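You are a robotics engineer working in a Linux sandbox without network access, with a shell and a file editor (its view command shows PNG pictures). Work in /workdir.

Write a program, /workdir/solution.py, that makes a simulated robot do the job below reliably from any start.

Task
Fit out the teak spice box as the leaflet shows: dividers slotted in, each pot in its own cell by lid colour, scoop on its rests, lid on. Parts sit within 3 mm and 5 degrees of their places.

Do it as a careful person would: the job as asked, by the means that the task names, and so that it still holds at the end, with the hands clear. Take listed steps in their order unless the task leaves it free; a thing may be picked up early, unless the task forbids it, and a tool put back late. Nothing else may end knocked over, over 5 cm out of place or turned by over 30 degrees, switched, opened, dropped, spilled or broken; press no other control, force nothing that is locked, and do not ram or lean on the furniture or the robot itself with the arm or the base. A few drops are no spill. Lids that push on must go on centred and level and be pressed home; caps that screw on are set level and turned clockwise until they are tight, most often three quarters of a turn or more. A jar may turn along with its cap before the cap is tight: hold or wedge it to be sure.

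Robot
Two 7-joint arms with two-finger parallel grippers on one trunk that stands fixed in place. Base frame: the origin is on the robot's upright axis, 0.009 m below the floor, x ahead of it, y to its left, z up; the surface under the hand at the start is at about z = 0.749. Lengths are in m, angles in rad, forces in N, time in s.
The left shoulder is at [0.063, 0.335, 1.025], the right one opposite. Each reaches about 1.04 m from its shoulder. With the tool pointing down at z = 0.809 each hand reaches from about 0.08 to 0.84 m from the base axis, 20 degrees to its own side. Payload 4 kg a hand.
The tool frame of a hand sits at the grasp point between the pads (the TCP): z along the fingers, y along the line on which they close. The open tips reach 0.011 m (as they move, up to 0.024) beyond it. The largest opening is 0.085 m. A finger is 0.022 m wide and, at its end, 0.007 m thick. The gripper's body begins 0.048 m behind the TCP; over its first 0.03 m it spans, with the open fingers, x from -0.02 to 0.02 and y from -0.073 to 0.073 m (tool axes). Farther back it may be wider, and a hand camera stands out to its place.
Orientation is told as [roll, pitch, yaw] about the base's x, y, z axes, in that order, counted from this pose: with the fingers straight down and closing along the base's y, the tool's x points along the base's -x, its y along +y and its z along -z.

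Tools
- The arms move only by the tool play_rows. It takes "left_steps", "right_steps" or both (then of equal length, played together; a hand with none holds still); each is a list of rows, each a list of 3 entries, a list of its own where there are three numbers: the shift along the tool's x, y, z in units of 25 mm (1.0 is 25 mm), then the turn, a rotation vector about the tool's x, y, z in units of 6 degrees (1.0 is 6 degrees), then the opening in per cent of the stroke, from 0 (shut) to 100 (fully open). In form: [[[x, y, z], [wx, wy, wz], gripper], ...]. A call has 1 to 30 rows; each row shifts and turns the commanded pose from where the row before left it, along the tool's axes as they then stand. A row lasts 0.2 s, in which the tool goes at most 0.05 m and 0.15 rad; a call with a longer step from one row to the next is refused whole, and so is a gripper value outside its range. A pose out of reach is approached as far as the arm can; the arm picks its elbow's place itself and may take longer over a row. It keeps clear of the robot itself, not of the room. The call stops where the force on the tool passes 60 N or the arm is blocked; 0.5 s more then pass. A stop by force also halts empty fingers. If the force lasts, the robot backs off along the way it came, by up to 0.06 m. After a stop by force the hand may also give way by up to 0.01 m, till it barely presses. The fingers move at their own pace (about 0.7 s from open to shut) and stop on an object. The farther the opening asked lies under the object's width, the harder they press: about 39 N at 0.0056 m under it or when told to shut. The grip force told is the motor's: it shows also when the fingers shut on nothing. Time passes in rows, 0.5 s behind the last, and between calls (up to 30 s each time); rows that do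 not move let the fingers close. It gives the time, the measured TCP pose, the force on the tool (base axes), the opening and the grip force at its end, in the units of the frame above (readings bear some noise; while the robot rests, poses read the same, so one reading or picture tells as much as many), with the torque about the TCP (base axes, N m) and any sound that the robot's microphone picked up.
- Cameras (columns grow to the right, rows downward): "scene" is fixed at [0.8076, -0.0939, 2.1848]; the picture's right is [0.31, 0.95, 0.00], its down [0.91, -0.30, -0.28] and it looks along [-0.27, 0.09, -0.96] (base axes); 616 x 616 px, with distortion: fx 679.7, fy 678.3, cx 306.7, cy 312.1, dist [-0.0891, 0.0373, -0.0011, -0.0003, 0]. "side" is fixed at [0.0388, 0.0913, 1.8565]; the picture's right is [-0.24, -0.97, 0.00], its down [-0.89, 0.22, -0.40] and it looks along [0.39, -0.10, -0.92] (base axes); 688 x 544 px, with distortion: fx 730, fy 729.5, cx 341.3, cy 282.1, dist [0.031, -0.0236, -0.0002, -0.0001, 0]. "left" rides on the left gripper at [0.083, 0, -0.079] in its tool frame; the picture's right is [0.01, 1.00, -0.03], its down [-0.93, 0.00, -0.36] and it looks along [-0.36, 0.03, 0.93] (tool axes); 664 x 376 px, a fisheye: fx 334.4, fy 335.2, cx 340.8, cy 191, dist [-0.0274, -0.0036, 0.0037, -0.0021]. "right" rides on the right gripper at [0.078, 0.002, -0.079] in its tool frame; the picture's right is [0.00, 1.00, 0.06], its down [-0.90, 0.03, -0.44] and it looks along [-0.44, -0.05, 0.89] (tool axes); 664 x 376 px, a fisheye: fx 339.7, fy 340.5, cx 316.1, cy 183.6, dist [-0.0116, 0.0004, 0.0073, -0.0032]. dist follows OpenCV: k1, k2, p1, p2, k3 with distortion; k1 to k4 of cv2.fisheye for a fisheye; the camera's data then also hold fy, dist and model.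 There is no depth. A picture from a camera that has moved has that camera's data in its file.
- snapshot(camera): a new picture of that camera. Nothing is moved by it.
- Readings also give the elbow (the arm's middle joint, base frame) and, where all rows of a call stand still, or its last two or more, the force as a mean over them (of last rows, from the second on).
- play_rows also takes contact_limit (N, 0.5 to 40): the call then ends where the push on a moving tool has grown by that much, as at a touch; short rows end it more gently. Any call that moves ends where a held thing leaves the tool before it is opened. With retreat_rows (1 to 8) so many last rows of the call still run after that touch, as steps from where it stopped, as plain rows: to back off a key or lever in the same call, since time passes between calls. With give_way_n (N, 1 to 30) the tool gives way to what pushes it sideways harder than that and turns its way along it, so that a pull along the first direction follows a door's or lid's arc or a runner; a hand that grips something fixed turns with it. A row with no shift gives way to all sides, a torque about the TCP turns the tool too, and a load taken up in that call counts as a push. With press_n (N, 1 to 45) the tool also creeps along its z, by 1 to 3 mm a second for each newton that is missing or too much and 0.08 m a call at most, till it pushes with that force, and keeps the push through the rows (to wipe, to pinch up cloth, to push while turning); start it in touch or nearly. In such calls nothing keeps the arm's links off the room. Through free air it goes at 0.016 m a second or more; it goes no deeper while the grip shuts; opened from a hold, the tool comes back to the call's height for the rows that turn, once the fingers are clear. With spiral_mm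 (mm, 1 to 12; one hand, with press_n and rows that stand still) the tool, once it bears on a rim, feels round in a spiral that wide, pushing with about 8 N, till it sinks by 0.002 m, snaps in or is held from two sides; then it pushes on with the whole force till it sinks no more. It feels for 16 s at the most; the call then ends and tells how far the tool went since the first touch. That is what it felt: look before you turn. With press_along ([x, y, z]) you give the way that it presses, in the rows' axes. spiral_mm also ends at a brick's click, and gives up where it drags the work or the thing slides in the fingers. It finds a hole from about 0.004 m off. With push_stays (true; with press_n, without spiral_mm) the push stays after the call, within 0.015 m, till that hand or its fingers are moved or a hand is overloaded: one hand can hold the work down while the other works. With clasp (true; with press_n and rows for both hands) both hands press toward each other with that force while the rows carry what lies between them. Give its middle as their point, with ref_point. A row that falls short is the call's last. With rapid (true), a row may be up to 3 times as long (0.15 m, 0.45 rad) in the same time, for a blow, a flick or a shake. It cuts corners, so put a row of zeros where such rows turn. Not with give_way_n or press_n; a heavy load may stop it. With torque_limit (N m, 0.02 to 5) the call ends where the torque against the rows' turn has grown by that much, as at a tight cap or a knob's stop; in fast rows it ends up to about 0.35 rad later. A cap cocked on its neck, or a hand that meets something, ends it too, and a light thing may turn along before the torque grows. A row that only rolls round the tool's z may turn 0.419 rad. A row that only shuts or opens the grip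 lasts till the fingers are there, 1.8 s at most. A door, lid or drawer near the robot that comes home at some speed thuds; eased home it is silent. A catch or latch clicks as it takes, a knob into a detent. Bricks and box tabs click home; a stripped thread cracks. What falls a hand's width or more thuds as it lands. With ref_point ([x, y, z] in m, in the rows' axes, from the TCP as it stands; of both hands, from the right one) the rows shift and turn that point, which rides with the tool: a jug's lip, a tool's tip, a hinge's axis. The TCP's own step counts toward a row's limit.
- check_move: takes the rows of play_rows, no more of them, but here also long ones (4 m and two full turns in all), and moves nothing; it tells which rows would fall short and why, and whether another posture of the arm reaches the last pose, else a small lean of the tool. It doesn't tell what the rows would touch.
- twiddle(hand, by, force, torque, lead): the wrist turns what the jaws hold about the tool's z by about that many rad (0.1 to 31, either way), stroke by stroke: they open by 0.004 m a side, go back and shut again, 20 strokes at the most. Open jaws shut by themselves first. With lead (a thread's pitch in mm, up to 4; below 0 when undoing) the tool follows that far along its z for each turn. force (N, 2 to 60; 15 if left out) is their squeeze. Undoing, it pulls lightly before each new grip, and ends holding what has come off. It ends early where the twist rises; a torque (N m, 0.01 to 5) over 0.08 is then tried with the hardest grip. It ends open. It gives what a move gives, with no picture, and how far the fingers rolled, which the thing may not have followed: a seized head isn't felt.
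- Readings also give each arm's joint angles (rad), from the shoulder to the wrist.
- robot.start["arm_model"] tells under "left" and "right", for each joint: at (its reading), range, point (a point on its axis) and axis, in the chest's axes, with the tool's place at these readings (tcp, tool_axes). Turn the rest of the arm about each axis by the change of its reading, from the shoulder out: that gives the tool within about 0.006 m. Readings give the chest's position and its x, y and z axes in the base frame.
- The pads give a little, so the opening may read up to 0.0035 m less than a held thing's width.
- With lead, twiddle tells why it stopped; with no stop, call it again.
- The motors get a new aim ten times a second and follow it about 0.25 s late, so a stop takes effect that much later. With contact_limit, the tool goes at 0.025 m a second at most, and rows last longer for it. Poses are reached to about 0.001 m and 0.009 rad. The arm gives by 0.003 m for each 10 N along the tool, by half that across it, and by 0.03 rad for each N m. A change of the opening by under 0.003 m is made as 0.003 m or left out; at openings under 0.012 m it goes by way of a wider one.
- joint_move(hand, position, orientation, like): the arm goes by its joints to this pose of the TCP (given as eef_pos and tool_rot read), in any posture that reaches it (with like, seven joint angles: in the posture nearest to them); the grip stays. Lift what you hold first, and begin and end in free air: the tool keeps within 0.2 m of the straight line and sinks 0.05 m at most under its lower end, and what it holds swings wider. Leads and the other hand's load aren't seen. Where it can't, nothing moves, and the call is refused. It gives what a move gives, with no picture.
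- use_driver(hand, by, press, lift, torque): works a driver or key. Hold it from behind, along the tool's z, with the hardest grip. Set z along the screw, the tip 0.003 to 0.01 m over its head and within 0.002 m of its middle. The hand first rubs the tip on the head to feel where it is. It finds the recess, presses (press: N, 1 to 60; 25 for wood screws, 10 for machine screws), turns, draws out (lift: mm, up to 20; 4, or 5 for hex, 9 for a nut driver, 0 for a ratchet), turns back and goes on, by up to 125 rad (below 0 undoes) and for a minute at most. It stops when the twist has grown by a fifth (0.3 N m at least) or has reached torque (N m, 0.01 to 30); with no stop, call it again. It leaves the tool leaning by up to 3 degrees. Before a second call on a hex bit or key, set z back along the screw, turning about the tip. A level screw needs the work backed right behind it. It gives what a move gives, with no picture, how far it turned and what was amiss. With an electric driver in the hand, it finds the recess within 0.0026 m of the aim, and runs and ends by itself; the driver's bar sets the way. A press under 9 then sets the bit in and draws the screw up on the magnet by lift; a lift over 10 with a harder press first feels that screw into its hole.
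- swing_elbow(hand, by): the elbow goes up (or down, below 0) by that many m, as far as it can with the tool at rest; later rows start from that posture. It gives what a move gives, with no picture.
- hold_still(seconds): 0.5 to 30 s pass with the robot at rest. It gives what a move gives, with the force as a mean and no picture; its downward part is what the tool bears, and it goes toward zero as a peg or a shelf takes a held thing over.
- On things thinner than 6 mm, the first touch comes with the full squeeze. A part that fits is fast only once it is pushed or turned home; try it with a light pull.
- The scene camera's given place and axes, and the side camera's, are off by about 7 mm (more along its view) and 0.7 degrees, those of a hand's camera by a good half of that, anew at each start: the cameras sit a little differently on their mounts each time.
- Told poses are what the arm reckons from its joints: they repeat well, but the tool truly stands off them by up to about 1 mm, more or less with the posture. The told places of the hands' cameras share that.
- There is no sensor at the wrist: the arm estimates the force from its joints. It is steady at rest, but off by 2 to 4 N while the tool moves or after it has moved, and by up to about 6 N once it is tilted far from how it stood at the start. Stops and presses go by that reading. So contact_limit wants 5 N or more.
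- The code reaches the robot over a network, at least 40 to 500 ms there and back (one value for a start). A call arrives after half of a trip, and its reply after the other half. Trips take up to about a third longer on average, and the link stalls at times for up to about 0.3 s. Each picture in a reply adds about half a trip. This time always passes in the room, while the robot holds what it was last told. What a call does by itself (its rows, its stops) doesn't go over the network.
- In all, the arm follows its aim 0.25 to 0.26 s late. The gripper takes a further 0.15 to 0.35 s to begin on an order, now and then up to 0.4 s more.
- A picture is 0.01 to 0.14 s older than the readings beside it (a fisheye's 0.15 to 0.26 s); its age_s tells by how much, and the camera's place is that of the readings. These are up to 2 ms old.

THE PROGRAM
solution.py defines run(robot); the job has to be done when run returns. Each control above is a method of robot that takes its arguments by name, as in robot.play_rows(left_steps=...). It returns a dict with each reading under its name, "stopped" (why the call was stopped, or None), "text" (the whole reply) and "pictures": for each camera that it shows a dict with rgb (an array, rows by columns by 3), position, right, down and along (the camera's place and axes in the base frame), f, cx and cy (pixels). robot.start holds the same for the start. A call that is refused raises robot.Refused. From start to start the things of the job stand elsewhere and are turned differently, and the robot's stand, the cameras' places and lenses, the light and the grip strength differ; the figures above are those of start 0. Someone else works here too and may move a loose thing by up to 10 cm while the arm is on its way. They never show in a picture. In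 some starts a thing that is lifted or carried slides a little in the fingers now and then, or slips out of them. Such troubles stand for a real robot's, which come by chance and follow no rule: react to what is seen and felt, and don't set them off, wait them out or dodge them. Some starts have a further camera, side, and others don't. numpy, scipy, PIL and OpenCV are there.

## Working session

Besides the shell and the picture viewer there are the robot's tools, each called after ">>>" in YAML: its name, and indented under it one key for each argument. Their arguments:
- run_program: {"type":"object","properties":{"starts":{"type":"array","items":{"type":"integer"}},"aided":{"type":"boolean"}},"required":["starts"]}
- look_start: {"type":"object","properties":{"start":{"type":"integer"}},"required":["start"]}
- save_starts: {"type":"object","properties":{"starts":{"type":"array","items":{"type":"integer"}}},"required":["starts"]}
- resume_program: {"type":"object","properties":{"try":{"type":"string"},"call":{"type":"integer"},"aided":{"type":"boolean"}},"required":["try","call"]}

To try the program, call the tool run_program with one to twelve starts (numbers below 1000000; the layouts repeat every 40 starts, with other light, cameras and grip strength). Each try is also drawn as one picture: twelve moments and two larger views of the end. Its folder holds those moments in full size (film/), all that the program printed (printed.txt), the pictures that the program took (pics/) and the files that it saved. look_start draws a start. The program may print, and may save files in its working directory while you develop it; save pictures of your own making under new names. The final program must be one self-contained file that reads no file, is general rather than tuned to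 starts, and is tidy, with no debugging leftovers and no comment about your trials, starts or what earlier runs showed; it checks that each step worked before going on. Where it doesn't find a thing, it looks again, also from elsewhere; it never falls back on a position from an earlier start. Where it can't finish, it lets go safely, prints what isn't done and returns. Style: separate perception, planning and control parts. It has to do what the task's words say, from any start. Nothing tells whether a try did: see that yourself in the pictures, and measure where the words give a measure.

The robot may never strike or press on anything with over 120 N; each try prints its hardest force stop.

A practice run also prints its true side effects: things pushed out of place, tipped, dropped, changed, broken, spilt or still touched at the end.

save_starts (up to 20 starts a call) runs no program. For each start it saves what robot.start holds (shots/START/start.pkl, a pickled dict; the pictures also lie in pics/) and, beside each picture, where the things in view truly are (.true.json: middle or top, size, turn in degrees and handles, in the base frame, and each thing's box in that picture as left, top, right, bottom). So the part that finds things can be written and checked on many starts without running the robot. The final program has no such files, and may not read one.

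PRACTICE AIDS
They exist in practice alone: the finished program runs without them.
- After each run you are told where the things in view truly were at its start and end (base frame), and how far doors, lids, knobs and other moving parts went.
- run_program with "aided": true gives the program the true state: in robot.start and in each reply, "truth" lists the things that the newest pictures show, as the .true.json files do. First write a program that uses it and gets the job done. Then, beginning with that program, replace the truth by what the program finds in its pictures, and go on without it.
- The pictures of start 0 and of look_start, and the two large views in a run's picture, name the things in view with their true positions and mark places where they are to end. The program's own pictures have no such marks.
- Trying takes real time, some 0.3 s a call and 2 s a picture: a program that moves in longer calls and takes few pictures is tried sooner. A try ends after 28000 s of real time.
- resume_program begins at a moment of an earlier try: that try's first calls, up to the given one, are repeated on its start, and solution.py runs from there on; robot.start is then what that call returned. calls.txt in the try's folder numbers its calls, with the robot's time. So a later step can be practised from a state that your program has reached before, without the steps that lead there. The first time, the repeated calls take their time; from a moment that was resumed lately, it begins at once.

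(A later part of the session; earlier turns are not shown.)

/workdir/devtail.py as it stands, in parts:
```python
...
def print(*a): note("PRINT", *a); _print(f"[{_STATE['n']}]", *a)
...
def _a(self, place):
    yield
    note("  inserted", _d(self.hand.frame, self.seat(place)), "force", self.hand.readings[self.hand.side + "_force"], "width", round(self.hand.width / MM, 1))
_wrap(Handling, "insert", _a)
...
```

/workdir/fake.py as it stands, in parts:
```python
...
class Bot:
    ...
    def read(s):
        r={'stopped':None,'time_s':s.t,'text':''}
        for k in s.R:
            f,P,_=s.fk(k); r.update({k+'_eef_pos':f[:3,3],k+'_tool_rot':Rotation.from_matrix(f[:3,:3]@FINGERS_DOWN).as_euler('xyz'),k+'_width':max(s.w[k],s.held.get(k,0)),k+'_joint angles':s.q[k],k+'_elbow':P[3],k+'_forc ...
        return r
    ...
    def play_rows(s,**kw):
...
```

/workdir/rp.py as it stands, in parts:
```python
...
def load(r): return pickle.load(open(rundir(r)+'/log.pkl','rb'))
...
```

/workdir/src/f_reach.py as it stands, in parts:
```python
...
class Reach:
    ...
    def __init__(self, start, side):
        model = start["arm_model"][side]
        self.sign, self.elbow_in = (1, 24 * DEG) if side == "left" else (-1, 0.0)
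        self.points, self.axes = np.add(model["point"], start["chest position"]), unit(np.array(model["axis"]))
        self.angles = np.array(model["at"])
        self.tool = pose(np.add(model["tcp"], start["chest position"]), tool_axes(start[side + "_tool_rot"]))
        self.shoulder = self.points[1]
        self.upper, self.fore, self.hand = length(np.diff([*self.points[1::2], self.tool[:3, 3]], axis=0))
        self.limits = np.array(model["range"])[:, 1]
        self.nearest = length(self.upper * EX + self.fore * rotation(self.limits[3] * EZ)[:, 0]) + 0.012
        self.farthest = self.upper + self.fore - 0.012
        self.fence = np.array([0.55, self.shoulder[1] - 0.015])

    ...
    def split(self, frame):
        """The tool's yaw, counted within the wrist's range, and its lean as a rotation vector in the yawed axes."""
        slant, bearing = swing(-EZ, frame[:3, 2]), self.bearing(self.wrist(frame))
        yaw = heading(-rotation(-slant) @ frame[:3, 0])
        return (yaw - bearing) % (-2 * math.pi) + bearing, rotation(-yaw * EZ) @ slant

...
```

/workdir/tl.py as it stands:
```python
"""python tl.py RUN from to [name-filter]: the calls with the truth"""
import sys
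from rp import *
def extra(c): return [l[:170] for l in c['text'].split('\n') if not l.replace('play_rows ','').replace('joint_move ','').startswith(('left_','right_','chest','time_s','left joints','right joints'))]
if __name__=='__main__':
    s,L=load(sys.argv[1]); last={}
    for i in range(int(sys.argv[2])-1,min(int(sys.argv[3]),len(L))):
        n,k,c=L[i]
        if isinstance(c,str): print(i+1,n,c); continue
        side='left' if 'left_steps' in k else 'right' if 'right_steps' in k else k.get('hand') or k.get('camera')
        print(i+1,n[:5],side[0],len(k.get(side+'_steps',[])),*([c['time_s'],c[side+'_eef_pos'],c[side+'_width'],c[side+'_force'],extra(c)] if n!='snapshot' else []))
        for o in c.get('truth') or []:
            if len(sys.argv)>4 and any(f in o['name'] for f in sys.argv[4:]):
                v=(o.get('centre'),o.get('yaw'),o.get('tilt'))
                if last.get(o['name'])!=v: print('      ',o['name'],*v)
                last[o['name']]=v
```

>>> run_program:
  starts: [6,7,10,11,12,13,14,19,21,29,37,39]
  aided: true

```text
start 6: the program ran to its end; ended at 573 s after 263 calls; force stops 0; side effects: none; picture: runs/012_start6/film.png
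truly, at the start (base frame, m): teak spice box middle [0.578, 0.024, 0.76], turned -94.0 degrees; short divider middle [0.396, -0.277, 0.761], turned 92.0 degrees; short divider middle [0.437, -0.263, 0.761], turned -86.0 degrees; short divider middle [0.46, -0.275, 0.761], turned 92.0 degrees; long divider middle [0.382, 0.307, 0.761], turned 94.0 degrees; long divider middle [0.414, 0.309, 0.761], turned 94.0 degrees; turmeric pot middle [0.533, 0.22, 0.776], turned 144.0 degrees; pepper pot middle [0.675, 0.472, 0.773], turned 29.0 degrees; chilli pot middle [0.662, 0.233, 0.776], turned 116.0 degrees; salt pot middle [0.591, 0.334, 0.776], turned -16.0 degrees; cardamom pot middle [0.642, 0.363, 0.776], turned 61.0 degrees; urad dal pot middle [0.579, 0.277, 0.776], turned 44.0 degrees; cloves pot middle [0.514, 0.298, 0.776], turned -120.0 degrees; toor dal pot middle [0.515, 0.36, 0.776], turned -91.0 degrees; cumin pot middle [0.595, 0.204, 0.776], turned 136.0 degrees; hing pot middle [0.513, 0.448, 0.776], turned -31.0 degrees
truly, at the end (base frame, m): teak spice box middle [0.578, 0.024, 0.76], turned -94.0 degrees; short divider middle [0.589, -0.031, 0.763], turned -4.0 degrees; short divider middle [0.592, 0.022, 0.763], turned 176.0 degrees; short divider middle [0.596, 0.076, 0.763], turned -4.0 degrees; long divider middle [0.619, 0.021, 0.763], turned 86.0 degrees; long divider middle [0.566, 0.024, 0.763], turned 86.0 degrees; turmeric pot middle [0.533, 0.22, 0.776], turned 144.0 degrees; pepper pot middle [0.675, 0.473, 0.773], turned 29.0 degrees; chilli pot middle [0.644, -0.009, 0.777], turned 112.0 degrees; salt pot middle [0.57, 0.356, 0.776], turned -16.0 degrees; cardamom pot middle [0.642, 0.363, 0.776], turned 61.0 degrees; urad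 dal pot middle [0.579, 0.277, 0.776], turned 44.0 degrees; cloves pot middle [0.641, -0.062, 0.777], turned -139.0 degrees; toor dal pot middle [0.515, 0.36, 0.776], turned -91.0 degrees; cumin pot middle [0.595, 0.204, 0.776], turned 136.0 degrees; hing pot middle [0.513, 0.448, 0.776], turned -31.0 degrees
[169] blue pot: the fingers met something on their way down
[227] black pot: there is no way to take it
[236] black pot: there is no way to take it
[244] black pot: there is no way to take it
[252] black pot: there is no way to take it
[260] the black pot could not be fitted
[261] not done: black pot, yellow pot, orange pot, purple pot, white pot, green pot, grey pot, teal pot, pink pot, brown pot, scoop, lid
[263] real 635 cpu 70 elbow (0.3592, 125)

start 7: the program ran to its end; ended at 770 s after 360 calls; force stops 0; side effects: none; picture: runs/012_start7/film.png
truly, at the start (base frame, m): teak spice box middle [0.566, 0.026, 0.767], turned -81.0 degrees; short divider middle [0.403, -0.309, 0.768], turned 97.0 degrees; short divider middle [0.436, -0.305, 0.768], turned 97.0 degrees; short divider middle [0.47, -0.301, 0.768], turned 97.0 degrees; long divider middle [0.396, 0.302, 0.768], turned 98.0 degrees; long divider middle [0.416, 0.302, 0.768], turned 96.0 degrees; turmeric pot middle [0.625, 0.206, 0.783], turned -162.0 degrees; pepper pot middle [0.675, 0.278, 0.783], turned 53.0 degrees; chilli pot middle [0.652, 0.449, 0.783], turned -124.0 degrees; salt pot middle [0.498, 0.347, 0.783], turned 87.0 degrees; cardamom pot middle [0.492, 0.438, 0.783], turned -12.0 degrees; urad dal pot middle [0.59, 0.455, 0.783], turned -65.0 degrees; cloves pot middle [0.516, 0.286, 0.783], turned 175.0 degrees; toor dal pot middle [0.579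, 0.37, 0.783], turned 165.0 degrees; cumin pot middle [0.653, 0.375, 0.783], turned -147.0 degrees; hing pot middle [0.603, 0.274, 0.783], turned -151.0 degrees
truly, at the end (base frame, m): teak spice box middle [0.566, 0.026, 0.767], turned -81.0 degrees; short divider middle [0.589, -0.027, 0.77], turned -171.0 degrees; short divider middle [0.58, 0.028, 0.77], turned -171.0 degrees; short divider middle [0.572, 0.083, 0.77], turned -171.0 degrees; long divider middle [0.608, 0.033, 0.77], turned 99.0 degrees; long divider middle [0.553, 0.023, 0.77], turned 99.0 degrees; turmeric pot middle [0.623, 0.119, 0.784], turned -168.0 degrees; pepper pot middle [0.631, 0.063, 0.784], turned 46.0 degrees; chilli pot middle [0.641, 0.008, 0.784], turned -160.0 degrees; salt pot middle [0.649, -0.046, 0.784], turned 51.0 degrees; cardamom pot middle [0.59, 0.491, 0.77], turned 176.0 degrees; urad dal pot middle [0.577, 0.055, 0.784], turned -101.0 degrees; cloves pot middle [0.585, 0.0, 0.784], turned 154.0 degrees; toor dal pot middle [0.594, -0.055, 0.784], turned 145.0 degrees; cumin pot middle [0.653, 0.375, 0.783], turned -147.0 degrees; hing pot middle [0.603, 0.274, 0.783], turned -151.0 degrees
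[320] green pot: it is not between the fingers
[333] green pot: there is no way to take it
[341] green pot: there is no way to take it
[349] green pot: there is no way to take it
[357] the green pot could not be fitted
[358] not done: green pot, grey pot, teal pot, pink pot, brown pot, scoop, lid
[360] real 852 cpu 77 elbow (0.361, 121)

start 10: the program ran to its end; ended at 1003 s after 497 calls; force stops 0; side effects: none; picture: runs/012_start10/film.png
truly, at the start (base frame, m): teak spice box middle [0.629, -0.022, 0.766], turned -86.0 degrees; short divider middle [0.418, -0.347, 0.767], turned 88.0 degrees; short divider middle [0.452, -0.348, 0.767], turned 88.0 degrees; short divider middle [0.475, -0.351, 0.767], turned 89.0 degrees; long divider middle [0.481, 0.281, 0.767], turned 86.0 degrees; long divider middle [0.499, 0.287, 0.767], turned 86.0 degrees; turmeric pot middle [0.762, 0.39, 0.782], turned -93.0 degrees; pepper pot middle [0.745, 0.26, 0.782], turned -144.0 degrees; chilli pot middle [0.731, 0.158, 0.782], turned -64.0 degrees; salt pot middle [0.683, 0.326, 0.782], turned -152.0 degrees; cardamom pot middle [0.603, 0.367, 0.782], turned -53.0 degrees; urad dal pot middle [0.684, 0.253, 0.782], turned 146.0 degrees; cloves pot middle [0.596, 0.231, 0.782], turned -175.0 degrees; toor dal pot middle [0.578, 0.165, 0.782], turned 118.0 degrees; cumin pot middle [0.665, 0.172, 0.782], turned -174.0 degrees; hing pot middle [0.621, 0.305, 0.782], turned -7.0 degrees
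truly, at the end (base frame, m): teak spice box middle [0.629, -0.022, 0.766], turned -86.0 degrees; short divider middle [0.648, -0.077, 0.769], turned 4.0 degrees; short divider middle [0.644, -0.021, 0.769], turned 4.0 degrees; short divider middle [0.64, 0.035, 0.769], turned 4.0 degrees; long divider middle [0.672, -0.02, 0.769], turned 94.0 degrees; long divider middle [0.616, -0.024, 0.769], turned 94.0 degrees; turmeric pot middle [0.695, 0.066, 0.784], turned -121.0 degrees; pepper pot middle [0.699, 0.011, 0.784], turned -171.0 degrees; chilli pot middle [0.701, -0.045, 0.784], turned -30.0 degrees; salt pot middle [0.706, -0.101, 0.784], turned -178.0 degrees; cardamom pot middle [0.639, 0.062, 0.784], turned -80.0 degrees; urad dal pot middle [0.643, 0.006, 0.784], turned 136.0 degrees; cloves pot middle [0.645, -0.05, 0.784], turned 175.0 degrees; toor dal pot middle [0.65, -0.105, 0.784], turned 106.0 degrees; cumin pot middle [0.582, 0.06, 0.784], turned 175.0 degrees; hing pot middle [0.586, 0.002, 0.784], turned -17.0 degrees
[194] red pot: it is not between the fingers
[495] the spice box is fitted out
[497] real 1091 cpu 70 elbow (0.3659, 120)

start 11: the program ran to its end; ended at 959 s after 472 calls; force stops 0; side effects: none; picture: runs/012_start11/film.png
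truly, at the start (base frame, m): teak spice box middle [0.536, -0.084, 0.756], turned -100.0 degrees; short divider middle [0.293, -0.404, 0.757], turned 94.0 degrees; short divider middle [0.327, -0.401, 0.757], turned 94.0 degrees; short divider middle [0.361, -0.399, 0.757], turned 94.0 degrees; long divider middle [0.337, 0.236, 0.757], turned 86.0 degrees; long divider middle [0.371, 0.234, 0.757], turned -93.0 degrees; turmeric pot middle [0.621, 0.181, 0.771], turned -74.0 degrees; pepper pot middle [0.685, 0.395, 0.764], turned 105.0 degrees; chilli pot middle [0.49, 0.315, 0.771], turned 0.0 degrees; salt pot middle [0.53, 0.126, 0.771], turned 166.0 degrees; cardamom pot middle [0.541, 0.279, 0.771], turned -92.0 degrees; urad dal pot middle [0.586, 0.406, 0.764], turned 168.0 degrees; cloves pot middle [0.481, 0.175, 0.771], turned -95.0 degrees; toor dal pot middle [0.63, 0.246, 0.771], turned 109.0 degrees; cumin pot middle [0.456, 0.111, 0.771], turned 91.0 degrees; hing pot middle [0.464, 0.26, 0.771], turned -26.0 degrees
truly, at the end (base frame, m): teak spice box middle [0.536, -0.084, 0.756], turned -100.0 degrees; short divider middle [0.55, -0.087, 0.759], turned 170.0 degrees; short divider middle [0.54, -0.142, 0.759], turned 170.0 degrees; short divider middle [0.56, -0.032, 0.759], turned 170.0 degrees; long divider middle [0.578, -0.091, 0.759], turned 80.0 degrees; long divider middle [0.522, -0.082, 0.759], turned -100.0 degrees; turmeric pot middle [0.621, -0.015, 0.773], turned -84.0 degrees; pepper pot middle [0.611, -0.069, 0.773], turned 64.0 degrees; chilli pot middle [0.601, -0.124, 0.773], turned -40.0 degrees; salt pot middle [0.59, -0.18, 0.773], turned 155.0 degrees; cardamom pot middle [0.566, -0.005, 0.773], turned -119.0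 degrees; urad dal pot middle [0.555, -0.06, 0.773], turned 128.0 degrees; cloves pot middle [0.545, -0.114, 0.773], turned -106.0 degrees; toor dal pot middle [0.535, -0.17, 0.773], turned 85.0 degrees; cumin pot middle [0.511, 0.005, 0.773], turned 81.0 degrees; hing pot middle [0.5, -0.049, 0.773], turned -52.0 degrees
[470] the spice box is fitted out
[472] real 1033 cpu 46 elbow (0.32, 42)

start 12: the program ran to its end; ended at 1141 s after 552 calls; force stops 0; side effects: none; picture: runs/012_start12/film.png
truly, at the start (base frame, m): teak spice box middle [0.588, -0.096, 0.752], turned -105.0 degrees; short divider middle [0.34, -0.413, 0.753], turned 89.0 degrees; short divider middle [0.375, -0.414, 0.753], turned 89.0 degrees; short divider middle [0.409, -0.414, 0.753], turned 89.0 degrees; long divider middle [0.422, 0.274, 0.753], turned 75.0 degrees; long divider middle [0.463, 0.246, 0.753], turned 73.0 degrees; turmeric pot middle [0.736, 0.305, 0.768], turned -173.0 degrees; pepper pot middle [0.552, 0.281, 0.768], turned -78.0 degrees; chilli pot middle [0.725, 0.234, 0.768], turned -95.0 degrees; salt pot middle [0.654, 0.321, 0.768], turned 163.0 degrees; cardamom pot middle [0.544, 0.138, 0.768], turned -103.0 degrees; urad dal pot middle [0.654, 0.257, 0.768], turned 97.0 degrees; cloves pot middle [0.667, 0.101, 0.768], turned -56.0 degrees; toor dal pot middle [0.566, 0.204, 0.768], turned 95.0 degrees; cumin pot middle [0.633, 0.163, 0.768], turned 3.0 degrees; hing pot middle [0.696, 0.161, 0.768], turned 163.0 degrees
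truly, at the end (base frame, m): teak spice box middle [0.588, -0.096, 0.752], turned -105.0 degrees; short divider middle [0.602, -0.101, 0.755], turned 165.0 degrees; short divider middle [0.587, -0.156, 0.755], turned 165.0 degrees; short divider middle [0.617, -0.046, 0.755], turned 165.0 degrees; long divider middle [0.574, -0.093, 0.755], turned 75.0 degrees; long divider middle [0.63, -0.108, 0.755], turned 75.0 degrees; turmeric pot middle [0.68, -0.034, 0.77], turned 158.0 degrees; pepper pot middle [0.665, -0.087, 0.77], turned -105.0 degrees; chilli pot middle [0.65, -0.142, 0.77], turned -125.0 degrees; salt pot middle [0.633, -0.2, 0.77], turned 129.0 degrees; cardamom pot middle [0.623, -0.018, 0.77], turned 42.0 degrees; urad dal pot middle [0.61, -0.075, 0.77], turned 64.0 degrees; cloves pot middle [0.596, -0.129, 0.77], turned -72.0 degrees; toor dal pot middle [0.58, -0.183, 0.77], turned 65.0 degrees; cumin pot middle [0.569, -0.002, 0.77], turned -12.0 degrees; hing pot middle [0.554, -0.058, 0.77], turned 148.0 degrees
[301] white pot: it is not between the fingers
[345] green pot: it is not between the fingers
[419] teal pot: it is not between the fingers
[550] the spice box is fitted out
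[552] real 1191 cpu 58 elbow (0.3189, 40)

start 13: the program ran to its end; ended at 1046 s after 501 calls; force stops 0; side effects: none; picture: runs/012_start13/film.png
truly, at the start (base frame, m): teak spice box middle [0.528, 0.069, 0.752], turned -98.0 degrees; short divider middle [0.324, -0.292, 0.753], turned 94.0 degrees; short divider middle [0.346, -0.294, 0.753], turned 94.0 degrees; short divider middle [0.391, -0.288, 0.753], turned 94.0 degrees; long divider middle [0.346, 0.384, 0.753], turned 84.0 degrees; long divider middle [0.38, 0.38, 0.753], turned 84.0 degrees; turmeric pot middle [0.549, 0.268, 0.768], turned -137.0 degrees; pepper pot middle [0.482, 0.279, 0.768], turned -88.0 degrees; chilli pot middle [0.477, 0.466, 0.768], turned 10.0 degrees; salt pot middle [0.624, 0.38, 0.768], turned -5.0 degrees; cardamom pot middle [0.614, 0.317, 0.768], turned -84.0 degrees; urad dal pot middle [0.536, 0.532, 0.761], turned -88.0 degrees; cloves pot middle [0.503, 0.412, 0.768], turned 59.0 degrees; toor dal pot middle [0.483, 0.346, 0.768], turned -145.0 degrees; cumin pot middle [0.625, 0.239, 0.768], turned -87.0 degrees; hing pot middle [0.539, 0.326, 0.768], turned -78.0 degrees
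truly, at the end (base frame, m): teak spice box middle [0.528, 0.069, 0.752], turned -98.0 degrees; short divider middle [0.549, 0.122, 0.755], turned 172.0 degrees; short divider middle [0.542, 0.067, 0.755], turned 172.0 degrees; short divider middle [0.534, 0.012, 0.755], turned 172.0 degrees; long divider middle [0.57, 0.063, 0.755], turned 82.0 degrees; long divider middle [0.514, 0.07, 0.755], turned 82.0 degrees; turmeric pot middle [0.608, 0.14, 0.77], turned -145.0 degrees; pepper pot middle [0.601, 0.087, 0.77], turned -110.0 degrees; chilli pot middle [0.593, 0.032, 0.77], turned -26.0 degrees; salt pot middle [0.586, -0.024, 0.77], turned -27.0 degrees; cardamom pot middle [0.554, 0.149, 0.77], turned -108.0 degrees; urad dal pot middle [0.547, 0.094, 0.77], turned -126.0 degrees; cloves pot middle [0.538, 0.038, 0.77], turned 21.0 degrees; toor dal pot middle [0.531, -0.015, 0.77], turned -167.0 degrees; cumin pot middle [0.498, 0.156, 0.77], turned -110.0 degrees; hing pot middle [0.491, 0.103, 0.77], turned -101.0 degrees
[425] scoop: it is not between the fingers
[445] scoop: it is not between the fingers
[465] scoop: it is not between the fingers
[485] scoop: it is not between the fingers
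[498] the scoop could not be fitted
[499] not done: scoop, lid
[501] real 1075 cpu 58 elbow (0.3769, 170)

start 14: the program ran to its end; ended at 792 s after 359 calls; force stops 0; side effects: none; picture: runs/012_start14/film.png
truly, at the start (base frame, m): teak spice box middle [0.477, 0.078, 0.77], turned -77.0 degrees; short divider middle [0.309, -0.253, 0.771], turned 93.0 degrees; short divider middle [0.343, -0.251, 0.771], turned 93.0 degrees; short divider middle [0.367, -0.253, 0.771], turned 93.0 degrees; long divider middle [0.291, 0.377, 0.771], turned 98.0 degrees; long divider middle [0.343, 0.365, 0.771], turned 98.0 degrees; turmeric pot middle [0.423, 0.427, 0.786], turned 30.0 degrees; pepper pot middle [0.569, 0.572, 0.784], turned 17.0 degrees; chilli pot middle [0.582, 0.469, 0.786], turned -37.0 degrees; salt pot middle [0.427, 0.361, 0.786], turned -164.0 degrees; cardamom pot middle [0.443, 0.283, 0.786], turned -166.0 degrees; urad dal pot middle [0.595, 0.374, 0.786], turned -43.0 degrees; cloves pot middle [0.491, 0.428, 0.786], turned 94.0 degrees; toor dal pot middle [0.517, 0.293, 0.786], turned -33.0 degrees; cumin pot middle [0.492, 0.51, 0.786], turned -73.0 degrees; hing pot middle [0.579, 0.314, 0.786], turned -40.0 degrees
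truly, at the end (base frame, m): teak spice box middle [0.477, 0.078, 0.77], turned -77.0 degrees; short divider middle [0.505, 0.026, 0.773], turned 13.0 degrees; short divider middle [0.492, 0.082, 0.773], turned 13.0 degrees; short divider middle [0.48, 0.137, 0.773], turned 13.0 degrees; long divider middle [0.465, 0.075, 0.773], turned 103.0 degrees; long divider middle [0.52, 0.088, 0.773], turned 103.0 degrees; turmeric pot middle [0.423, 0.427, 0.786], turned 30.0 degrees; pepper pot middle [0.551, 0.379, 0.786], turned -19.0 degrees; chilli pot middle [0.554, 0.068, 0.788], turned -69.0 degrees; salt pot middle [0.568, 0.011, 0.788], turned 164.0 degrees; cardamom pot middle [0.443, 0.283, 0.786], turned -166.0 degrees; urad dal pot middle [0.598, 0.371, 0.786], turned -38.0 degrees; cloves pot middle [0.491, 0.428, 0.786], turned 94.0 degrees; toor dal pot middle [0.517, 0.293, 0.786], turned -33.0 degrees; cumin pot middle [0.492, 0.51, 0.786], turned -73.0 degrees; hing pot middle [0.579, 0.314, 0.786], turned -40.0 degrees
[198] front long divider: it does not go in
[309] black pot: it is not between the fingers
[322] black pot: there is no way to take it
[330] black pot: there is no way to take it
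[348] black pot: there is no way to take it
[356] the black pot could not be fitted
[357] not done: black pot, yellow pot, orange pot, purple pot, white pot, green pot, grey pot, teal pot, pink pot, brown pot, scoop, lid
[359] real 910 cpu 104 elbow (0.4799, 225)

start 19: the program ran to its end; ended at 1073 s after 495 calls; force stops 0; side effects: none; picture: runs/012_start19/film.png
truly, at the start (base frame, m): teak spice box middle [0.486, -0.053, 0.753], turned -90.0 degrees; short divider middle [0.252, -0.329, 0.754], turned 83.0 degrees; short divider middle [0.28, -0.35, 0.755], turned 88.0 degrees; short divider middle [0.32, -0.338, 0.754], turned 83.0 degrees; long divider middle [0.318, 0.257, 0.754], turned 90.0 degrees; long divider middle [0.337, 0.257, 0.754], turned 89.0 degrees; turmeric pot middle [0.45, 0.356, 0.77], turned 16.0 degrees; pepper pot middle [0.595, 0.302, 0.77], turned 88.0 degrees; chilli pot middle [0.578, 0.137, 0.77], turned -57.0 degrees; salt pot middle [0.467, 0.281, 0.77], turned -2.0 degrees; cardamom pot middle [0.517, 0.156, 0.77], turned 84.0 degrees; urad dal pot middle [0.591, 0.236, 0.77], turned -144.0 degrees; cloves pot middle [0.532, 0.219, 0.77], turned 155.0 degrees; toor dal pot middle [0.539, 0.358, 0.77], turned 7.0 degrees; cumin pot middle [0.605, 0.37, 0.77], turned -63.0 degrees; hing pot middle [0.448, 0.211, 0.77], turned 93.0 degrees
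truly, at the end (base frame, m): teak spice box middle [0.486, -0.053, 0.753], turned -90.0 degrees; short divider middle [0.5, -0.053, 0.756], turned -180.0 degrees; short divider middle [0.501, -0.109, 0.756], turned -180.0 degrees; short divider middle [0.5, 0.004, 0.756], turned 0.0 degrees; long divider middle [0.472, -0.053, 0.756], turned 90.0 degrees; long divider middle [0.529, -0.053, 0.756], turned 90.0 degrees; turmeric pot middle [0.556, 0.032, 0.771], turned -14.0 degrees; pepper pot middle [0.557, -0.024, 0.771], turned 74.0 degrees; chilli pot middle [0.558, -0.08, 0.771], turned -74.0 degrees; salt pot middle [0.557, -0.139, 0.771], turned -31.0 degrees; cardamom pot middle [0.5, 0.032, 0.771], turned 85.0 degrees; urad dal pot middle [0.501, -0.024, 0.771], turned -174.0 degrees; cloves pot middle [0.5, -0.081, 0.771], turned 140.0 degrees; toor dal pot middle [0.502, -0.138, 0.771], turned -23.0 degrees; cumin pot middle [0.444, 0.033, 0.771], turned -92.0 degrees; hing pot middle [0.444, -0.024, 0.771], turned 78.0 degrees
[191] red pot: the fingers met something on their way down
[493] the spice box is fitted out
[495] real 1179 cpu 87 elbow (0.3401, 44)

start 21: the program ran to its end; ended at 715 s after 313 calls; force stops 0; side effects: none; picture: runs/012_start21/film.png
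truly, at the start (base frame, m): teak spice box middle [0.454, -0.118, 0.772], turned -88.0 degrees; short divider middle [0.232, -0.415, 0.773], turned -99.0 degrees; short divider middle [0.269, -0.421, 0.773], turned 81.0 degrees; short divider middle [0.295, -0.413, 0.773], turned 81.0 degrees; long divider middle [0.292, 0.217, 0.773], turned 85.0 degrees; long divider middle [0.328, 0.205, 0.773], turned 85.0 degrees; turmeric pot middle [0.54, 0.312, 0.789], turned 17.0 degrees; pepper pot middle [0.517, 0.172, 0.789], turned -172.0 degrees; chilli pot middle [0.426, 0.18, 0.789], turned 37.0 degrees; salt pot middle [0.504, 0.093, 0.789], turned -40.0 degrees; cardamom pot middle [0.581, 0.237, 0.789], turned -33.0 degrees; urad dal pot middle [0.584, 0.151, 0.789], turned -80.0 degrees; cloves pot middle [0.476, 0.312, 0.789], turned 126.0 degrees; toor dal pot middle [0.426, 0.101, 0.789], turned 38.0 degrees; cumin pot middle [0.581, 0.07, 0.789], turned 44.0 degrees; hing pot middle [0.617, 0.318, 0.789], turned 172.0 degrees
truly, at the end (base frame, m): teak spice box middle [0.454, -0.118, 0.772], turned -88.0 degrees; short divider middle [0.471, -0.178, 0.775], turned 2.0 degrees; short divider middle [0.469, -0.118, 0.775], turned -178.0 degrees; short divider middle [0.467, -0.057, 0.775], turned -178.0 degrees; long divider middle [0.439, -0.119, 0.775], turned 92.0 degrees; long divider middle [0.5, -0.117, 0.775], turned 92.0 degrees; turmeric pot middle [0.54, 0.312, 0.789], turned 17.0 degrees; pepper pot middle [0.516, 0.171, 0.789], turned -177.0 degrees; chilli pot middle [0.532, -0.146, 0.791], turned 24.0 degrees; salt pot middle [0.533, -0.207, 0.791], turned -53.0 degrees; cardamom pot middle [0.581, 0.237, 0.789], turned -33.0 degrees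; urad dal pot middle [0.584, 0.151, 0.789], turned -80.0 degrees; cloves pot middle [0.476, 0.312, 0.789], turned 126.0 degrees; toor dal pot middle [0.426, 0.101, 0.789], turned 38.0 degrees; cumin pot middle [0.581, 0.07, 0.789], turned 44.0 degrees; hing pot middle [0.617, 0.318, 0.789], turned 172.0 degrees
[219] black pot: it is not between the fingers
[235] black pot: there is no way to take it
[243] black pot: there is no way to take it
[280] black pot: it was not found
[310] the black pot could not be fitted
[311] not done: right short divider, black pot, yellow pot, orange pot, purple pot, white pot, green pot, grey pot, teal pot, pink pot, brown pot, scoop, lid
[313] real 781 cpu 88 elbow (0.3201, 290)

start 29: the program ran to its end; ended at 561 s after 263 calls; force stops 0; side effects: none; picture: runs/012_start29/film.png
truly, at the start (base frame, m): teak spice box middle [0.717, -0.034, 0.752], turned -82.0 degrees; short divider middle [0.466, -0.342, 0.753], turned 91.0 degrees; short divider middle [0.494, -0.343, 0.753], turned 86.0 degrees; short divider middle [0.532, -0.34, 0.753], turned 91.0 degrees; long divider middle [0.511, 0.296, 0.753], turned 84.0 degrees; long divider middle [0.539, 0.304, 0.753], turned -92.0 degrees; turmeric pot middle [0.708, 0.18, 0.767], turned 132.0 degrees; pepper pot middle [0.794, 0.401, 0.767], turned 25.0 degrees; chilli pot middle [0.639, 0.35, 0.767], turned -120.0 degrees; salt pot middle [0.634, 0.408, 0.767], turned -157.0 degrees; cardamom pot middle [0.784, 0.189, 0.767], turned 91.0 degrees; urad dal pot middle [0.643, 0.284, 0.767], turned 20.0 degrees; cloves pot middle [0.702, 0.397, 0.767], turned 157.0 degrees; toor dal pot middle [0.637, 0.217, 0.767], turned -81.0 degrees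; cumin pot middle [0.724, 0.335, 0.767], turned -66.0 degrees; hing pot middle [0.781, 0.349, 0.767], turned 16.0 degrees
truly, at the end (base frame, m): teak spice box middle [0.717, -0.034, 0.752], turned -82.0 degrees; short divider middle [0.731, -0.032, 0.755], turned 8.0 degrees; short divider middle [0.739, -0.086, 0.755], turned 8.0 degrees; short divider middle [0.723, 0.023, 0.755], turned 8.0 degrees; long divider middle [0.758, -0.028, 0.755], turned -82.0 degrees; long divider middle [0.704, -0.036, 0.755], turned 98.0 degrees; turmeric pot middle [0.708, 0.18, 0.767], turned 132.0 degrees; pepper pot middle [1.231, 0.445, 0.755], turned 179.0 degrees; chilli pot middle [0.791, -0.051, 0.769], turned -142.0 degrees; salt pot middle [0.796, -0.106, 0.769], turned 124.0 degrees; cardamom pot middle [0.784, 0.189, 0.767], turned 91.0 degrees; urad dal pot middle [0.643, 0.284, 0.767], turned 20.0 degrees; cloves pot middle [0.702, 0.397, 0.767], turned 157.0 degrees; toor dal pot middle [0.637, 0.217, 0.767], turned -81.0 degrees; cumin pot middle [0.724, 0.335, 0.767], turned -66.0 degrees; hing pot middle [0.782, 0.349, 0.767], turned 16.0 degrees
[222] black pot: it is not between the fingers
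[236] black pot: there is no way to take it
[244] black pot: there is no way to take it
[252] black pot: there is no way to take it
[260] the black pot could not be fitted
[261] not done: black pot, yellow pot, orange pot, purple pot, white pot, green pot, grey pot, teal pot, pink pot, brown pot, scoop, lid
[263] real 612 cpu 52 elbow (0.328, 40)

start 37: the program ran to its end; ended at 1043 s after 488 calls; force stops 0; side effects: none; picture: runs/012_start37/film.png
truly, at the start (base frame, m): teak spice box middle [0.464, 0.02, 0.757], turned -93.0 degrees; short divider middle [0.263, -0.293, 0.758], turned 88.0 degrees; short divider middle [0.301, -0.294, 0.758], turned 88.0 degrees; short divider middle [0.331, -0.305, 0.758], turned 83.0 degrees; long divider middle [0.28, 0.335, 0.758], turned -93.0 degrees; long divider middle [0.317, 0.333, 0.758], turned 87.0 degrees; turmeric pot middle [0.428, 0.363, 0.775], turned -2.0 degrees; pepper pot middle [0.519, 0.38, 0.775], turned -125.0 degrees; chilli pot middle [0.611, 0.363, 0.775], turned 36.0 degrees; salt pot middle [0.449, 0.29, 0.775], turned -117.0 degrees; cardamom pot middle [0.516, 0.272, 0.775], turned -117.0 degrees; urad dal pot middle [0.426, 0.213, 0.775], turned 112.0 degrees; cloves pot middle [0.596, 0.211, 0.775], turned 115.0 degrees; toor dal pot middle [0.609, 0.427, 0.775], turned 82.0 degrees; cumin pot middle [0.423, 0.43, 0.775], turned 1.0 degrees; hing pot middle [0.514, 0.185, 0.775], turned 110.0 degrees
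truly, at the end (base frame, m): teak spice box middle [0.464, 0.02, 0.757], turned -93.0 degrees; short divider middle [0.483, 0.082, 0.76], turned 177.0 degrees; short divider middle [0.48, 0.019, 0.76], turned -3.0 degrees; short divider middle [0.477, -0.043, 0.76], turned -3.0 degrees; long divider middle [0.45, 0.021, 0.76], turned -93.0 degrees; long divider middle [0.512, 0.018, 0.76], turned 87.0 degrees; turmeric pot middle [0.548, 0.11, 0.777], turned -20.0 degrees; pepper pot middle [0.544, 0.046, 0.777], turned -157.0 degrees; chilli pot middle [0.542, -0.014, 0.777], turned 2.0 degrees; salt pot middle [0.539, -0.078, 0.777], turned -151.0 degrees; cardamom pot middle [0.485, 0.113, 0.777], turned -134.0 degrees; urad dal pot middle [0.482, 0.05, 0.777], turned 110.0 degrees; cloves pot middle [0.478, -0.012, 0.777], turned 93.0 degrees; toor dal pot middle [0.476, -0.074, 0.777], turned 33.0 degrees; cumin pot middle [0.422, 0.116, 0.777], turned -30.0 degrees; hing pot middle [0.42, 0.054, 0.777], turned 107.0 degrees
[486] the spice box is fitted out
[488] real 1150 cpu 62 elbow (0.349, 380)

start 39: the program ran to its end; ended at 655 s after 245 calls; force stops 0; side effects: none; picture: runs/012_start39/film.png
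truly, at the start (base frame, m): teak spice box middle [0.582, -0.121, 0.767], turned -93.0 degrees; short divider middle [0.329, -0.427, 0.768], turned 87.0 degrees; short divider middle [0.366, -0.429, 0.768], turned -81.0 degrees; short divider middle [0.403, -0.431, 0.768], turned 87.0 degrees; long divider middle [0.406, 0.235, 0.768], turned 88.0 degrees; long divider middle [0.437, 0.22, 0.768], turned 85.0 degrees; turmeric pot middle [0.542, 0.171, 0.785], turned -90.0 degrees; pepper pot middle [0.626, 0.175, 0.785], turned 70.0 degrees; chilli pot middle [0.607, 0.08, 0.785], turned -44.0 degrees; salt pot middle [0.553, 0.241, 0.785], turned -34.0 degrees; cardamom pot middle [0.725, 0.323, 0.785], turned -138.0 degrees; urad dal pot middle [0.717, 0.16, 0.785], turned 137.0 degrees; cloves pot middle [0.646, 0.334, 0.785], turned -119.0 degrees; toor dal pot middle [0.692, 0.063, 0.785], turned 148.0 degrees; cumin pot middle [0.646, 0.25, 0.785], turned -42.0 degrees; hing pot middle [0.546, 0.105, 0.785], turned 15.0 degrees
truly, at the end (base frame, m): teak spice box middle [0.582, -0.121, 0.767], turned -93.0 degrees; short divider middle [0.598, -0.122, 0.77], turned 176.0 degrees; short divider middle [0.594, -0.183, 0.77], turned -4.0 degrees; short divider middle [0.602, -0.061, 0.77], turned 176.0 degrees; long divider middle [0.421, 0.235, 0.767], turned 88.0 degrees; long divider middle [0.628, -0.124, 0.77], turned 87.0 degrees; turmeric pot middle [0.542, 0.171, 0.785], turned -90.0 degrees; pepper pot middle [0.626, 0.175, 0.785], turned 70.0 degrees; chilli pot middle [0.607, 0.08, 0.785], turned -44.0 degrees; salt pot middle [0.553, 0.241, 0.785], turned -34.0 degrees; cardamom pot middle [0.725, 0.323, 0.785], turned -138.0 degrees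; urad dal pot middle [0.717, 0.16, 0.785], turned 137.0 degrees; cloves pot middle [0.646, 0.334, 0.785], turned -119.0 degrees; toor dal pot middle [0.692, 0.063, 0.785], turned 148.0 degrees; cumin pot middle [0.646, 0.25, 0.785], turned -42.0 degrees; hing pot middle [0.546, 0.105, 0.785], turned 15.0 degrees
[154] front long divider: it is not between the fingers
[188] front long divider: it is no longer where it was
[222] front long divider: it is no longer where it was
[234] front long divider: there is no way to take it
[242] the front long divider could not be fitted
[243] not done: front long divider, blue pot, red pot, black pot, yellow pot, orange pot, purple pot, white pot, green pot, grey pot, teal pot, pink pot, brown pot, scoop, lid
[245] real 692 cpu 103 elbow (0.317, 161)
```

```bash
cd /workdir && cat > slips.py <<'E'
import re,sys
from tl import *
for d in sorted(sum([glob.glob(f'runs/{a}_start*') for a in sys.argv[1:]],[])):
    N=open(d+'/notes.txt').read().split('\n'); ev=[(int(re.match(r'\[(\d+)',l)[1]),l) for l in N if 'not between' in l]
    if not ev: continue
    s,L=load(d)
    for n,l in ev:
        tk=[x for x in N[:N.index(l)] if ' take ' in x and 'cost' in x][-1]; side=tk.split()[3]; n0=int(re.match(r'\[(\d+)',[x for x in N[:N.index(l)] if '  width' in x][-1])[1])
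        c0=L[n0-1][2]; print(d[5:],l.split('PRINT')[1].split(':')[0],n,'tilt',tk.split('tilt')[1].split()[0],'w',c0[side+'_width'],'F',c0[side+'_grasp_force'],end=' | ')
        for i in range(n0,n):
            c=L[i][2]
            if L[i][0]!='snapshot': print(len(L[i][1].get(side+'_steps',[])),'r',round(c['time_s']-c0['time_s'],1),(np.subtract(c[side+'_eef_pos'],c0[side+'_eef_pos'])*1e3).round(),c[side+'_width'],*[e[:70] for e in extra(c)],end=' | ')
        print()
E
python slips.py 012 010 009
```

```text
009_start39  right short divider 64 tilt 0 w 0.0051 F 31.2 | 8 r 2.4 [-0.  0. 12.] 0.0051 | 23 r 4.3 [ 1. -1. 74.] 0.0 stopped in row 7 (right hand): the held thing left the tool; the comma | 
010_start0  scoop 460 tilt 1 w 0.004 F 0.0 | 
010_start0  scoop 491 tilt 1 w 0.01 F 19.9 | 8 r 1.7 [-1.  0.  7.] 0.004 stopped in row 5 (left hand): the held thing left the tool; the comman | 
010_start26  pink pot 403 tilt 20 w 0.0347 F 23.1 | 8 r 2.7 [ 1.  0. 13.] 0.0269 stopped in row 8 (left hand): the held thing left the tool; the comman | 
010_start26  pink pot 424 tilt 20 w 0.0347 F 23.5 | 8 r 2.3 [-0.  0. 13.] 0.0347 | 4 r 3.8 [ 0.  0. 63.] 0.0241 stopped in row 4 (left hand): the held thing left the tool; the comman | 
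012_start10  red pot 194 tilt 20 w 0.0364 F 20.0 | 8 r 2.3 [-0.  0. 12.] 0.0364 | 4 r 4.0 [ 0. -0. 69.] 0.0256 stopped in row 4 (left hand): the held thing left the tool; the comman | 
012_start12  white pot 301 tilt 10 w 0.03 F 0.0 | 
012_start12  green pot 345 tilt 0 w 0.0372 F 35.1 | 8 r 2.2 [ 0. -0. 12.] 0.0372 | 4 r 3.6 [ 0.  0. 66.] 0.03 stopped in row 4 (left hand): the held thing left the tool; the comman | 
012_start12  teal pot 419 tilt 0 w 0.0372 F 34.2 | 8 r 2.2 [-0.  0. 11.] 0.0372 | 4 r 3.7 [ 0.  1. 67.] 0.0292 stopped in row 4 (left hand): the held thing left the tool; the comman | 
012_start13  scoop 425 tilt 1 w 0.004 F 0.5 | 
012_start13  scoop 445 tilt 1 w 0.0 F 22.1 | 
012_start13  scoop 465 tilt 1 w 0.0 F 13.7 | 
012_start13  scoop 485 tilt 1 w 0.0 F 14.9 | 
012_start14  black pot 309 tilt 11 w 0.0363 F 31.6 | 8 r 2.2 [ 0.  0. 12.] 0.0363 | 7 r 4.2 [-0. -1. 78.] 0.0363 | 22 r 6.1 [  -9. -134.   77.] 0.0296 stopped in row 7 (left hand): the held thing left the tool; the comman | 
012_start21  black pot 219 tilt 0 w 0.0392 F 32.8 | 8 r 2.3 [-0. -0. 12.] 0.0392 | 7 r 3.7 [-0.  0. 59.] 0.0304 stopped in row 5 (left hand): the held thing left the tool; the comman | 
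012_start29  black pot 222 tilt 20 w 0.0357 F 21.0 | 8 r 2.1 [-0.  1. 12.] 0.0357 | 4 r 3.5 [-0. -0. 67.] 0.0357 | 20 r 6.0 [  -6. -191.   65.] 0.0276 stopped in row 9 (left hand): the held thing left the tool; the comman | 
012_start39  front long divider 154 tilt 0 w 0.0051 F 32.1 | 8 r 2.3 [ 0.  1. 12.] 0.0051 | 7 r 4.1 [-0. -1. 65.] 0.0 stopped in row 6 (left hand): the held thing left the tool; the comman | 
012_start7  green pot 320 tilt 0 w 0.0361 F 27.8 | 8 r 2.3 [ 0.  1. 12.] 0.0361 | 4 r 3.5 [-0.  0. 66.] 0.028 stopped in row 4 (left hand): the held thing left the tool; the comman | 
```

```bash
cd /workdir && cat > slides.py <<'E'
import re,sys
from tl import *
from scipy.spatial.transform import Rotation as R
for d in sorted(sum([glob.glob(f'runs/{a}_start*') for a in sys.argv[1:]],[])):
    N=open(d+'/notes.txt').read().split('\n'); s,L=load(d); out=[]; F=[]; cnt=0
    for j,l in enumerate(N):
        if '  width' not in l or 'inserted' in l: continue
        side=[x for x in N[:j] if ' take ' in x and 'cost' in x][-1].split()[3]; n0=int(re.match(r'\[(\d+)',l)[1]); c0=L[n0-1][2]; ref=None; F.append(c0[side+'_grasp_force'])
        for i in range(n0-1,len(L)):
            n,k,c=L[i]
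            if n=='snapshot' or isinstance(c,str): continue
            if abs(c[side+'_width']-c0[side+'_width'])>.003: break
            p=np.array(c[side+'_eef_pos']); A=R.from_euler('xyz',c[side+'_tool_rot']).as_matrix()@np.diag([-1,1,-1])
            T=[o for o in c.get('truth') or [] if 'box' not in o['name'] and np.linalg.norm(np.subtract(o['centre'],p))<.06 and (ref is None or o['name']==name)]
            if not T: continue
            o=min(T,key=lambda o:np.linalg.norm(np.subtract(o['centre'],p))); rel=(np.subtract(o['centre'],p)@A)*1e3
            if ref is None:
                if i>n0: break
                name=o['name']; cnt+=1
            elif np.linalg.norm(rel-ref)>2.2 or abs(o['tilt']-t0)>2: out.append(f"{name[:6]}@{i+1}(+{c['time_s']-c0['time_s']:.1f}s) {(rel-ref).round()} t{t0}>{o['tilt']}")
            ref=rel; t0=o['tilt']
    print(d[5:],cnt,'F',np.median(F),*out)
E
python slides.py 012 010
```

```text
010_start0 15 F 37.6
010_start1 16 F 21.15 pepper@267(+14.3s) [ 0. -0.  0.] t0>4 pepper@347(+13.7s) [ 0.  0. -0.] t0>5
010_start2 15 F 36.0 hing p@426(+10.1s) [ 0. -0.  0.] t15>1
010_start26 15 F 23.3 short @107(+8.7s) [-0.  0.  2.] t0>1
012_start10 16 F 19.2
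012_start11 15 F 27.1
012_start12 16 F 34.95 cardam@371(+11.1s) [0. 1. 1.] t90>16 cardam@372(+13.1s) [-1. -0. -1.] t16>6 cardam@376(+16.9s) [-0. -0. -0.] t5>1
012_start13 15 F 30.8
012_start14 8 F 36.7
012_start19 16 F 20.15
012_start21 8 F 39.150000000000006 short @109(+8.9s) [1. 1. 3.] t0>0
012_start29 8 F 20.049999999999997
012_start37 15 F 19.7 short @55(+2.3s) [0. 1. 1.] t0>3 short @61(+12.4s) [-0. -0. -1.] t3>0 short @106(+2.2s) [-4.  0.  9.] t0>1
012_start39 5 F 31.8
012_start6 8 F 38.2
012_start7 13 F 32.3
```

```bash
cd /workdir && cat > solution.py <<'E'
def run(robot):
    r=robot.play_rows(left_steps=[[[0,0,0],[0,0,0],0]]*5); print(r['time_s'],r['left_width'],r['left_grasp_force'])
    for k in range(3):
        r=robot.play_rows(left_steps=[[[0,0,-.06],[0,0,0],0]]*20); print(r['time_s'],r['left_eef_pos'],r['left_width'],r['left_grasp_force'],r['left_force'],r['stopped'])
        if r['stopped']: break
E
python tl.py 012/7 316 320 carda
```

```text
316 play_ l 5 671.8 [0.4916, 0.4372, 0.8538] 0.0552 [-0.5, -0.9, 0.4] []
       cardamom pot [0.492, 0.438, 0.783] -12.0 0
317 play_ l 13 675.1 [0.4912, 0.437, 0.8185] 0.0552 [-0.5, -3.4, 2.1] []
318 play_ l 2 677.2 [0.4913, 0.4366, 0.8186] 0.0361 [-1.8, -2.3, 2.7] []
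       cardamom pot [0.492, 0.437, 0.783] -12.0 0
319 play_ l 8 679.5 [0.4916, 0.4373, 0.8306] 0.0361 [-1.5, -2.5, 0.0] []
       cardamom pot [0.492, 0.438, 0.794] -12.0 0
320 play_ l 4 680.7 [0.491, 0.4366, 0.8842] 0.028 [-1.5, -1.6, 0.2] ['stopped in row 4 (left hand): the held thing left the tool; the commanded pose is now the measured one']
       cardamom pot [0.522, 0.499, 0.771] -19.0 99
```

>>> resume_program:
  try: "012_start7"
  call: 318

```text
start 7: the program ran to its end; ended at 693 s after 4 calls; force stops 0; side effects: spice cardamom is still touched; picture: runs/013_start7/film.png
truly, at the start (base frame, m): teak spice box middle [0.566, 0.026, 0.767], turned -81.0 degrees; short divider middle [0.403, -0.309, 0.768], turned 97.0 degrees; short divider middle [0.436, -0.305, 0.768], turned 97.0 degrees; short divider middle [0.47, -0.301, 0.768], turned 97.0 degrees; long divider middle [0.396, 0.302, 0.768], turned 98.0 degrees; long divider middle [0.416, 0.302, 0.768], turned 96.0 degrees; turmeric pot middle [0.625, 0.206, 0.783], turned -162.0 degrees; pepper pot middle [0.675, 0.278, 0.783], turned 53.0 degrees; chilli pot middle [0.652, 0.449, 0.783], turned -124.0 degrees; salt pot middle [0.498, 0.347, 0.783], turned 87.0 degrees; cardamom pot middle [0.492, 0.438, 0.783], turned -12.0 degrees; urad dal pot middle [0.59, 0.455, 0.783], turned -65.0 degrees; cloves pot middle [0.516, 0.286, 0.783], turned 175.0 degrees; toor dal pot middle [0.579, 0.37, 0.783], turned 165.0 degrees; cumin pot middle [0.653, 0.375, 0.783], turned -147.0 degrees; hing pot middle [0.603, 0.274, 0.783], turned -151.0 degrees
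truly, at the end (base frame, m): teak spice box middle [0.566, 0.026, 0.767], turned -81.0 degrees; short divider middle [0.589, -0.027, 0.77], turned -171.0 degrees; short divider middle [0.58, 0.028, 0.77], turned -171.0 degrees; short divider middle [0.572, 0.083, 0.77], turned -171.0 degrees; long divider middle [0.608, 0.033, 0.77], turned 99.0 degrees; long divider middle [0.553, 0.023, 0.77], turned 99.0 degrees; turmeric pot middle [0.623, 0.119, 0.784], turned -168.0 degrees; pepper pot middle [0.631, 0.063, 0.784], turned 46.0 degrees; chilli pot middle [0.641, 0.008, 0.784], turned -160.0 degrees; salt pot middle [0.649, -0.046, 0.784], turned 51.0 degrees; cardamom pot middle [0.488, 0.438, 0.858], turned -7.0 degrees; urad dal pot middle [0.577, 0.055, 0.784], turned -101.0 degrees; cloves pot middle [0.585, 0.0, 0.784], turned 154.0 degrees; toor dal pot middle [0.594, -0.055, 0.784], turned 145.0 degrees; cumin pot middle [0.653, 0.375, 0.783], turned -147.0 degrees; hing pot middle [0.603, 0.274, 0.783], turned -151.0 degrees
678.9 0.0356 40.1
683.5 [0.492, 0.4371, 0.8486] 0.0356 36.6 [-0.9, -1.9, 0.9] None
688.2 [0.4914, 0.4372, 0.8786] 0.0356 36.8 [-0.4, -1.8, 0.1] None
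692.9 [0.4914, 0.4374, 0.9085] 0.0356 37.5 [-1.6, -1.5, -0.6] None
```

```bash
cd /workdir && cat > solution.py <<'E'
import numpy as np
from scipy.spatial.transform import Rotation as R
def run(robot):
    s=robot.start; A=R.from_euler('xyz',s['left_tool_rot']).as_matrix()@np.diag([-1,1,-1]); up=A[2]/25; g=s['left_width']/.00085
    def go(rows,**k):
        r=robot.play_rows(left_steps=[[list(v),[0,0,0],o] for v,o in rows],**k); p=np.array(r['left_eef_pos'])
        print(r['time_s'],p,r['left_width'],r['left_grasp_force'],(r['stopped'] or '')[:60],[((np.subtract(o['centre'],p)*1e3).round(),o['tilt']) for o in r['truth'] if np.linalg.norm(np.subtract(o['centre'],p))<.062])
        return r['stopped']
    go([(-up,g)]*12,contact_limit=6); go([(up*.7,g)]*2); go([(0*up,0)]*3)
    go([(up*1.5,0)]*8) or go([(up*k,0) for k in (9,18,18,9)]) or go([(-A[1]/25*k,0) for k in [8,16]+[24]*10+[16,8]])
E
```

```text
(no output)
```

>>> resume_program:
  try: "012_start7"
  call: 317
  aided: true

```text
start 7: the program ran to its end; ended at 685 s after 5 calls; force stops 0; side effects: none; picture: runs/014_start7/film.png
truly, at the start (base frame, m): teak spice box middle [0.566, 0.026, 0.767], turned -81.0 degrees; short divider middle [0.403, -0.309, 0.768], turned 97.0 degrees; short divider middle [0.436, -0.305, 0.768], turned 97.0 degrees; short divider middle [0.47, -0.301, 0.768], turned 97.0 degrees; long divider middle [0.396, 0.302, 0.768], turned 98.0 degrees; long divider middle [0.416, 0.302, 0.768], turned 96.0 degrees; turmeric pot middle [0.625, 0.206, 0.783], turned -162.0 degrees; pepper pot middle [0.675, 0.278, 0.783], turned 53.0 degrees; chilli pot middle [0.652, 0.449, 0.783], turned -124.0 degrees; salt pot middle [0.498, 0.347, 0.783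], turned 87.0 degrees; cardamom pot middle [0.492, 0.438, 0.783], turned -12.0 degrees; urad dal pot middle [0.59, 0.455, 0.783], turned -65.0 degrees; cloves pot middle [0.516, 0.286, 0.783], turned 175.0 degrees; toor dal pot middle [0.579, 0.37, 0.783], turned 165.0 degrees; cumin pot middle [0.653, 0.375, 0.783], turned -147.0 degrees; hing pot middle [0.603, 0.274, 0.783], turned -151.0 degrees
truly, at the end (base frame, m): teak spice box middle [0.566, 0.026, 0.767], turned -81.0 degrees; short divider middle [0.589, -0.027, 0.77], turned -171.0 degrees; short divider middle [0.58, 0.028, 0.77], turned -171.0 degrees; short divider middle [0.572, 0.083, 0.77], turned -171.0 degrees; long divider middle [0.608, 0.033, 0.77], turned 99.0 degrees; long divider middle [0.553, 0.023, 0.77], turned 99.0 degrees; turmeric pot middle [0.623, 0.119, 0.784], turned -168.0 degrees; pepper pot middle [0.631, 0.063, 0.784], turned 46.0 degrees; chilli pot middle [0.641, 0.008, 0.784], turned -160.0 degrees; salt pot middle [0.649, -0.046, 0.784], turned 51.0 degrees; cardamom pot middle [0.499, 0.487, 0.77], turned 4.0 degrees; urad dal pot middle [0.577, 0.055, 0.784], turned -101.0 degrees; cloves pot middle [0.585, 0.0, 0.784], turned 154.0 degrees; toor dal pot middle [0.594, -0.055, 0.784], turned 145.0 degrees; cumin pot middle [0.653, 0.375, 0.783], turned -147.0 degrees; hing pot middle [0.603, 0.274, 0.783], turned -151.0 degrees
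678.1 [0.4922 0.4367 0.8065] 0.0552 0.1  [(array([ -0.,   1., -23.]), 0)]
679.2 [0.4918 0.4366 0.8078] 0.0552 0.0  [(array([  0.,   1., -25.]), 0)]
681.0 [0.4916 0.4373 0.8082] 0.0465 40.8  [(array([  0.,   1., -25.]), 0)]
683.3 [0.4917 0.4368 0.8198] 0.0465 40.2  [(array([  0.,   0., -26.]), 0)]
684.6 [0.4916 0.4378 0.8702] 0.0129 1.1 stopped in row 4 (left hand): the held thing left the tool;  []
```

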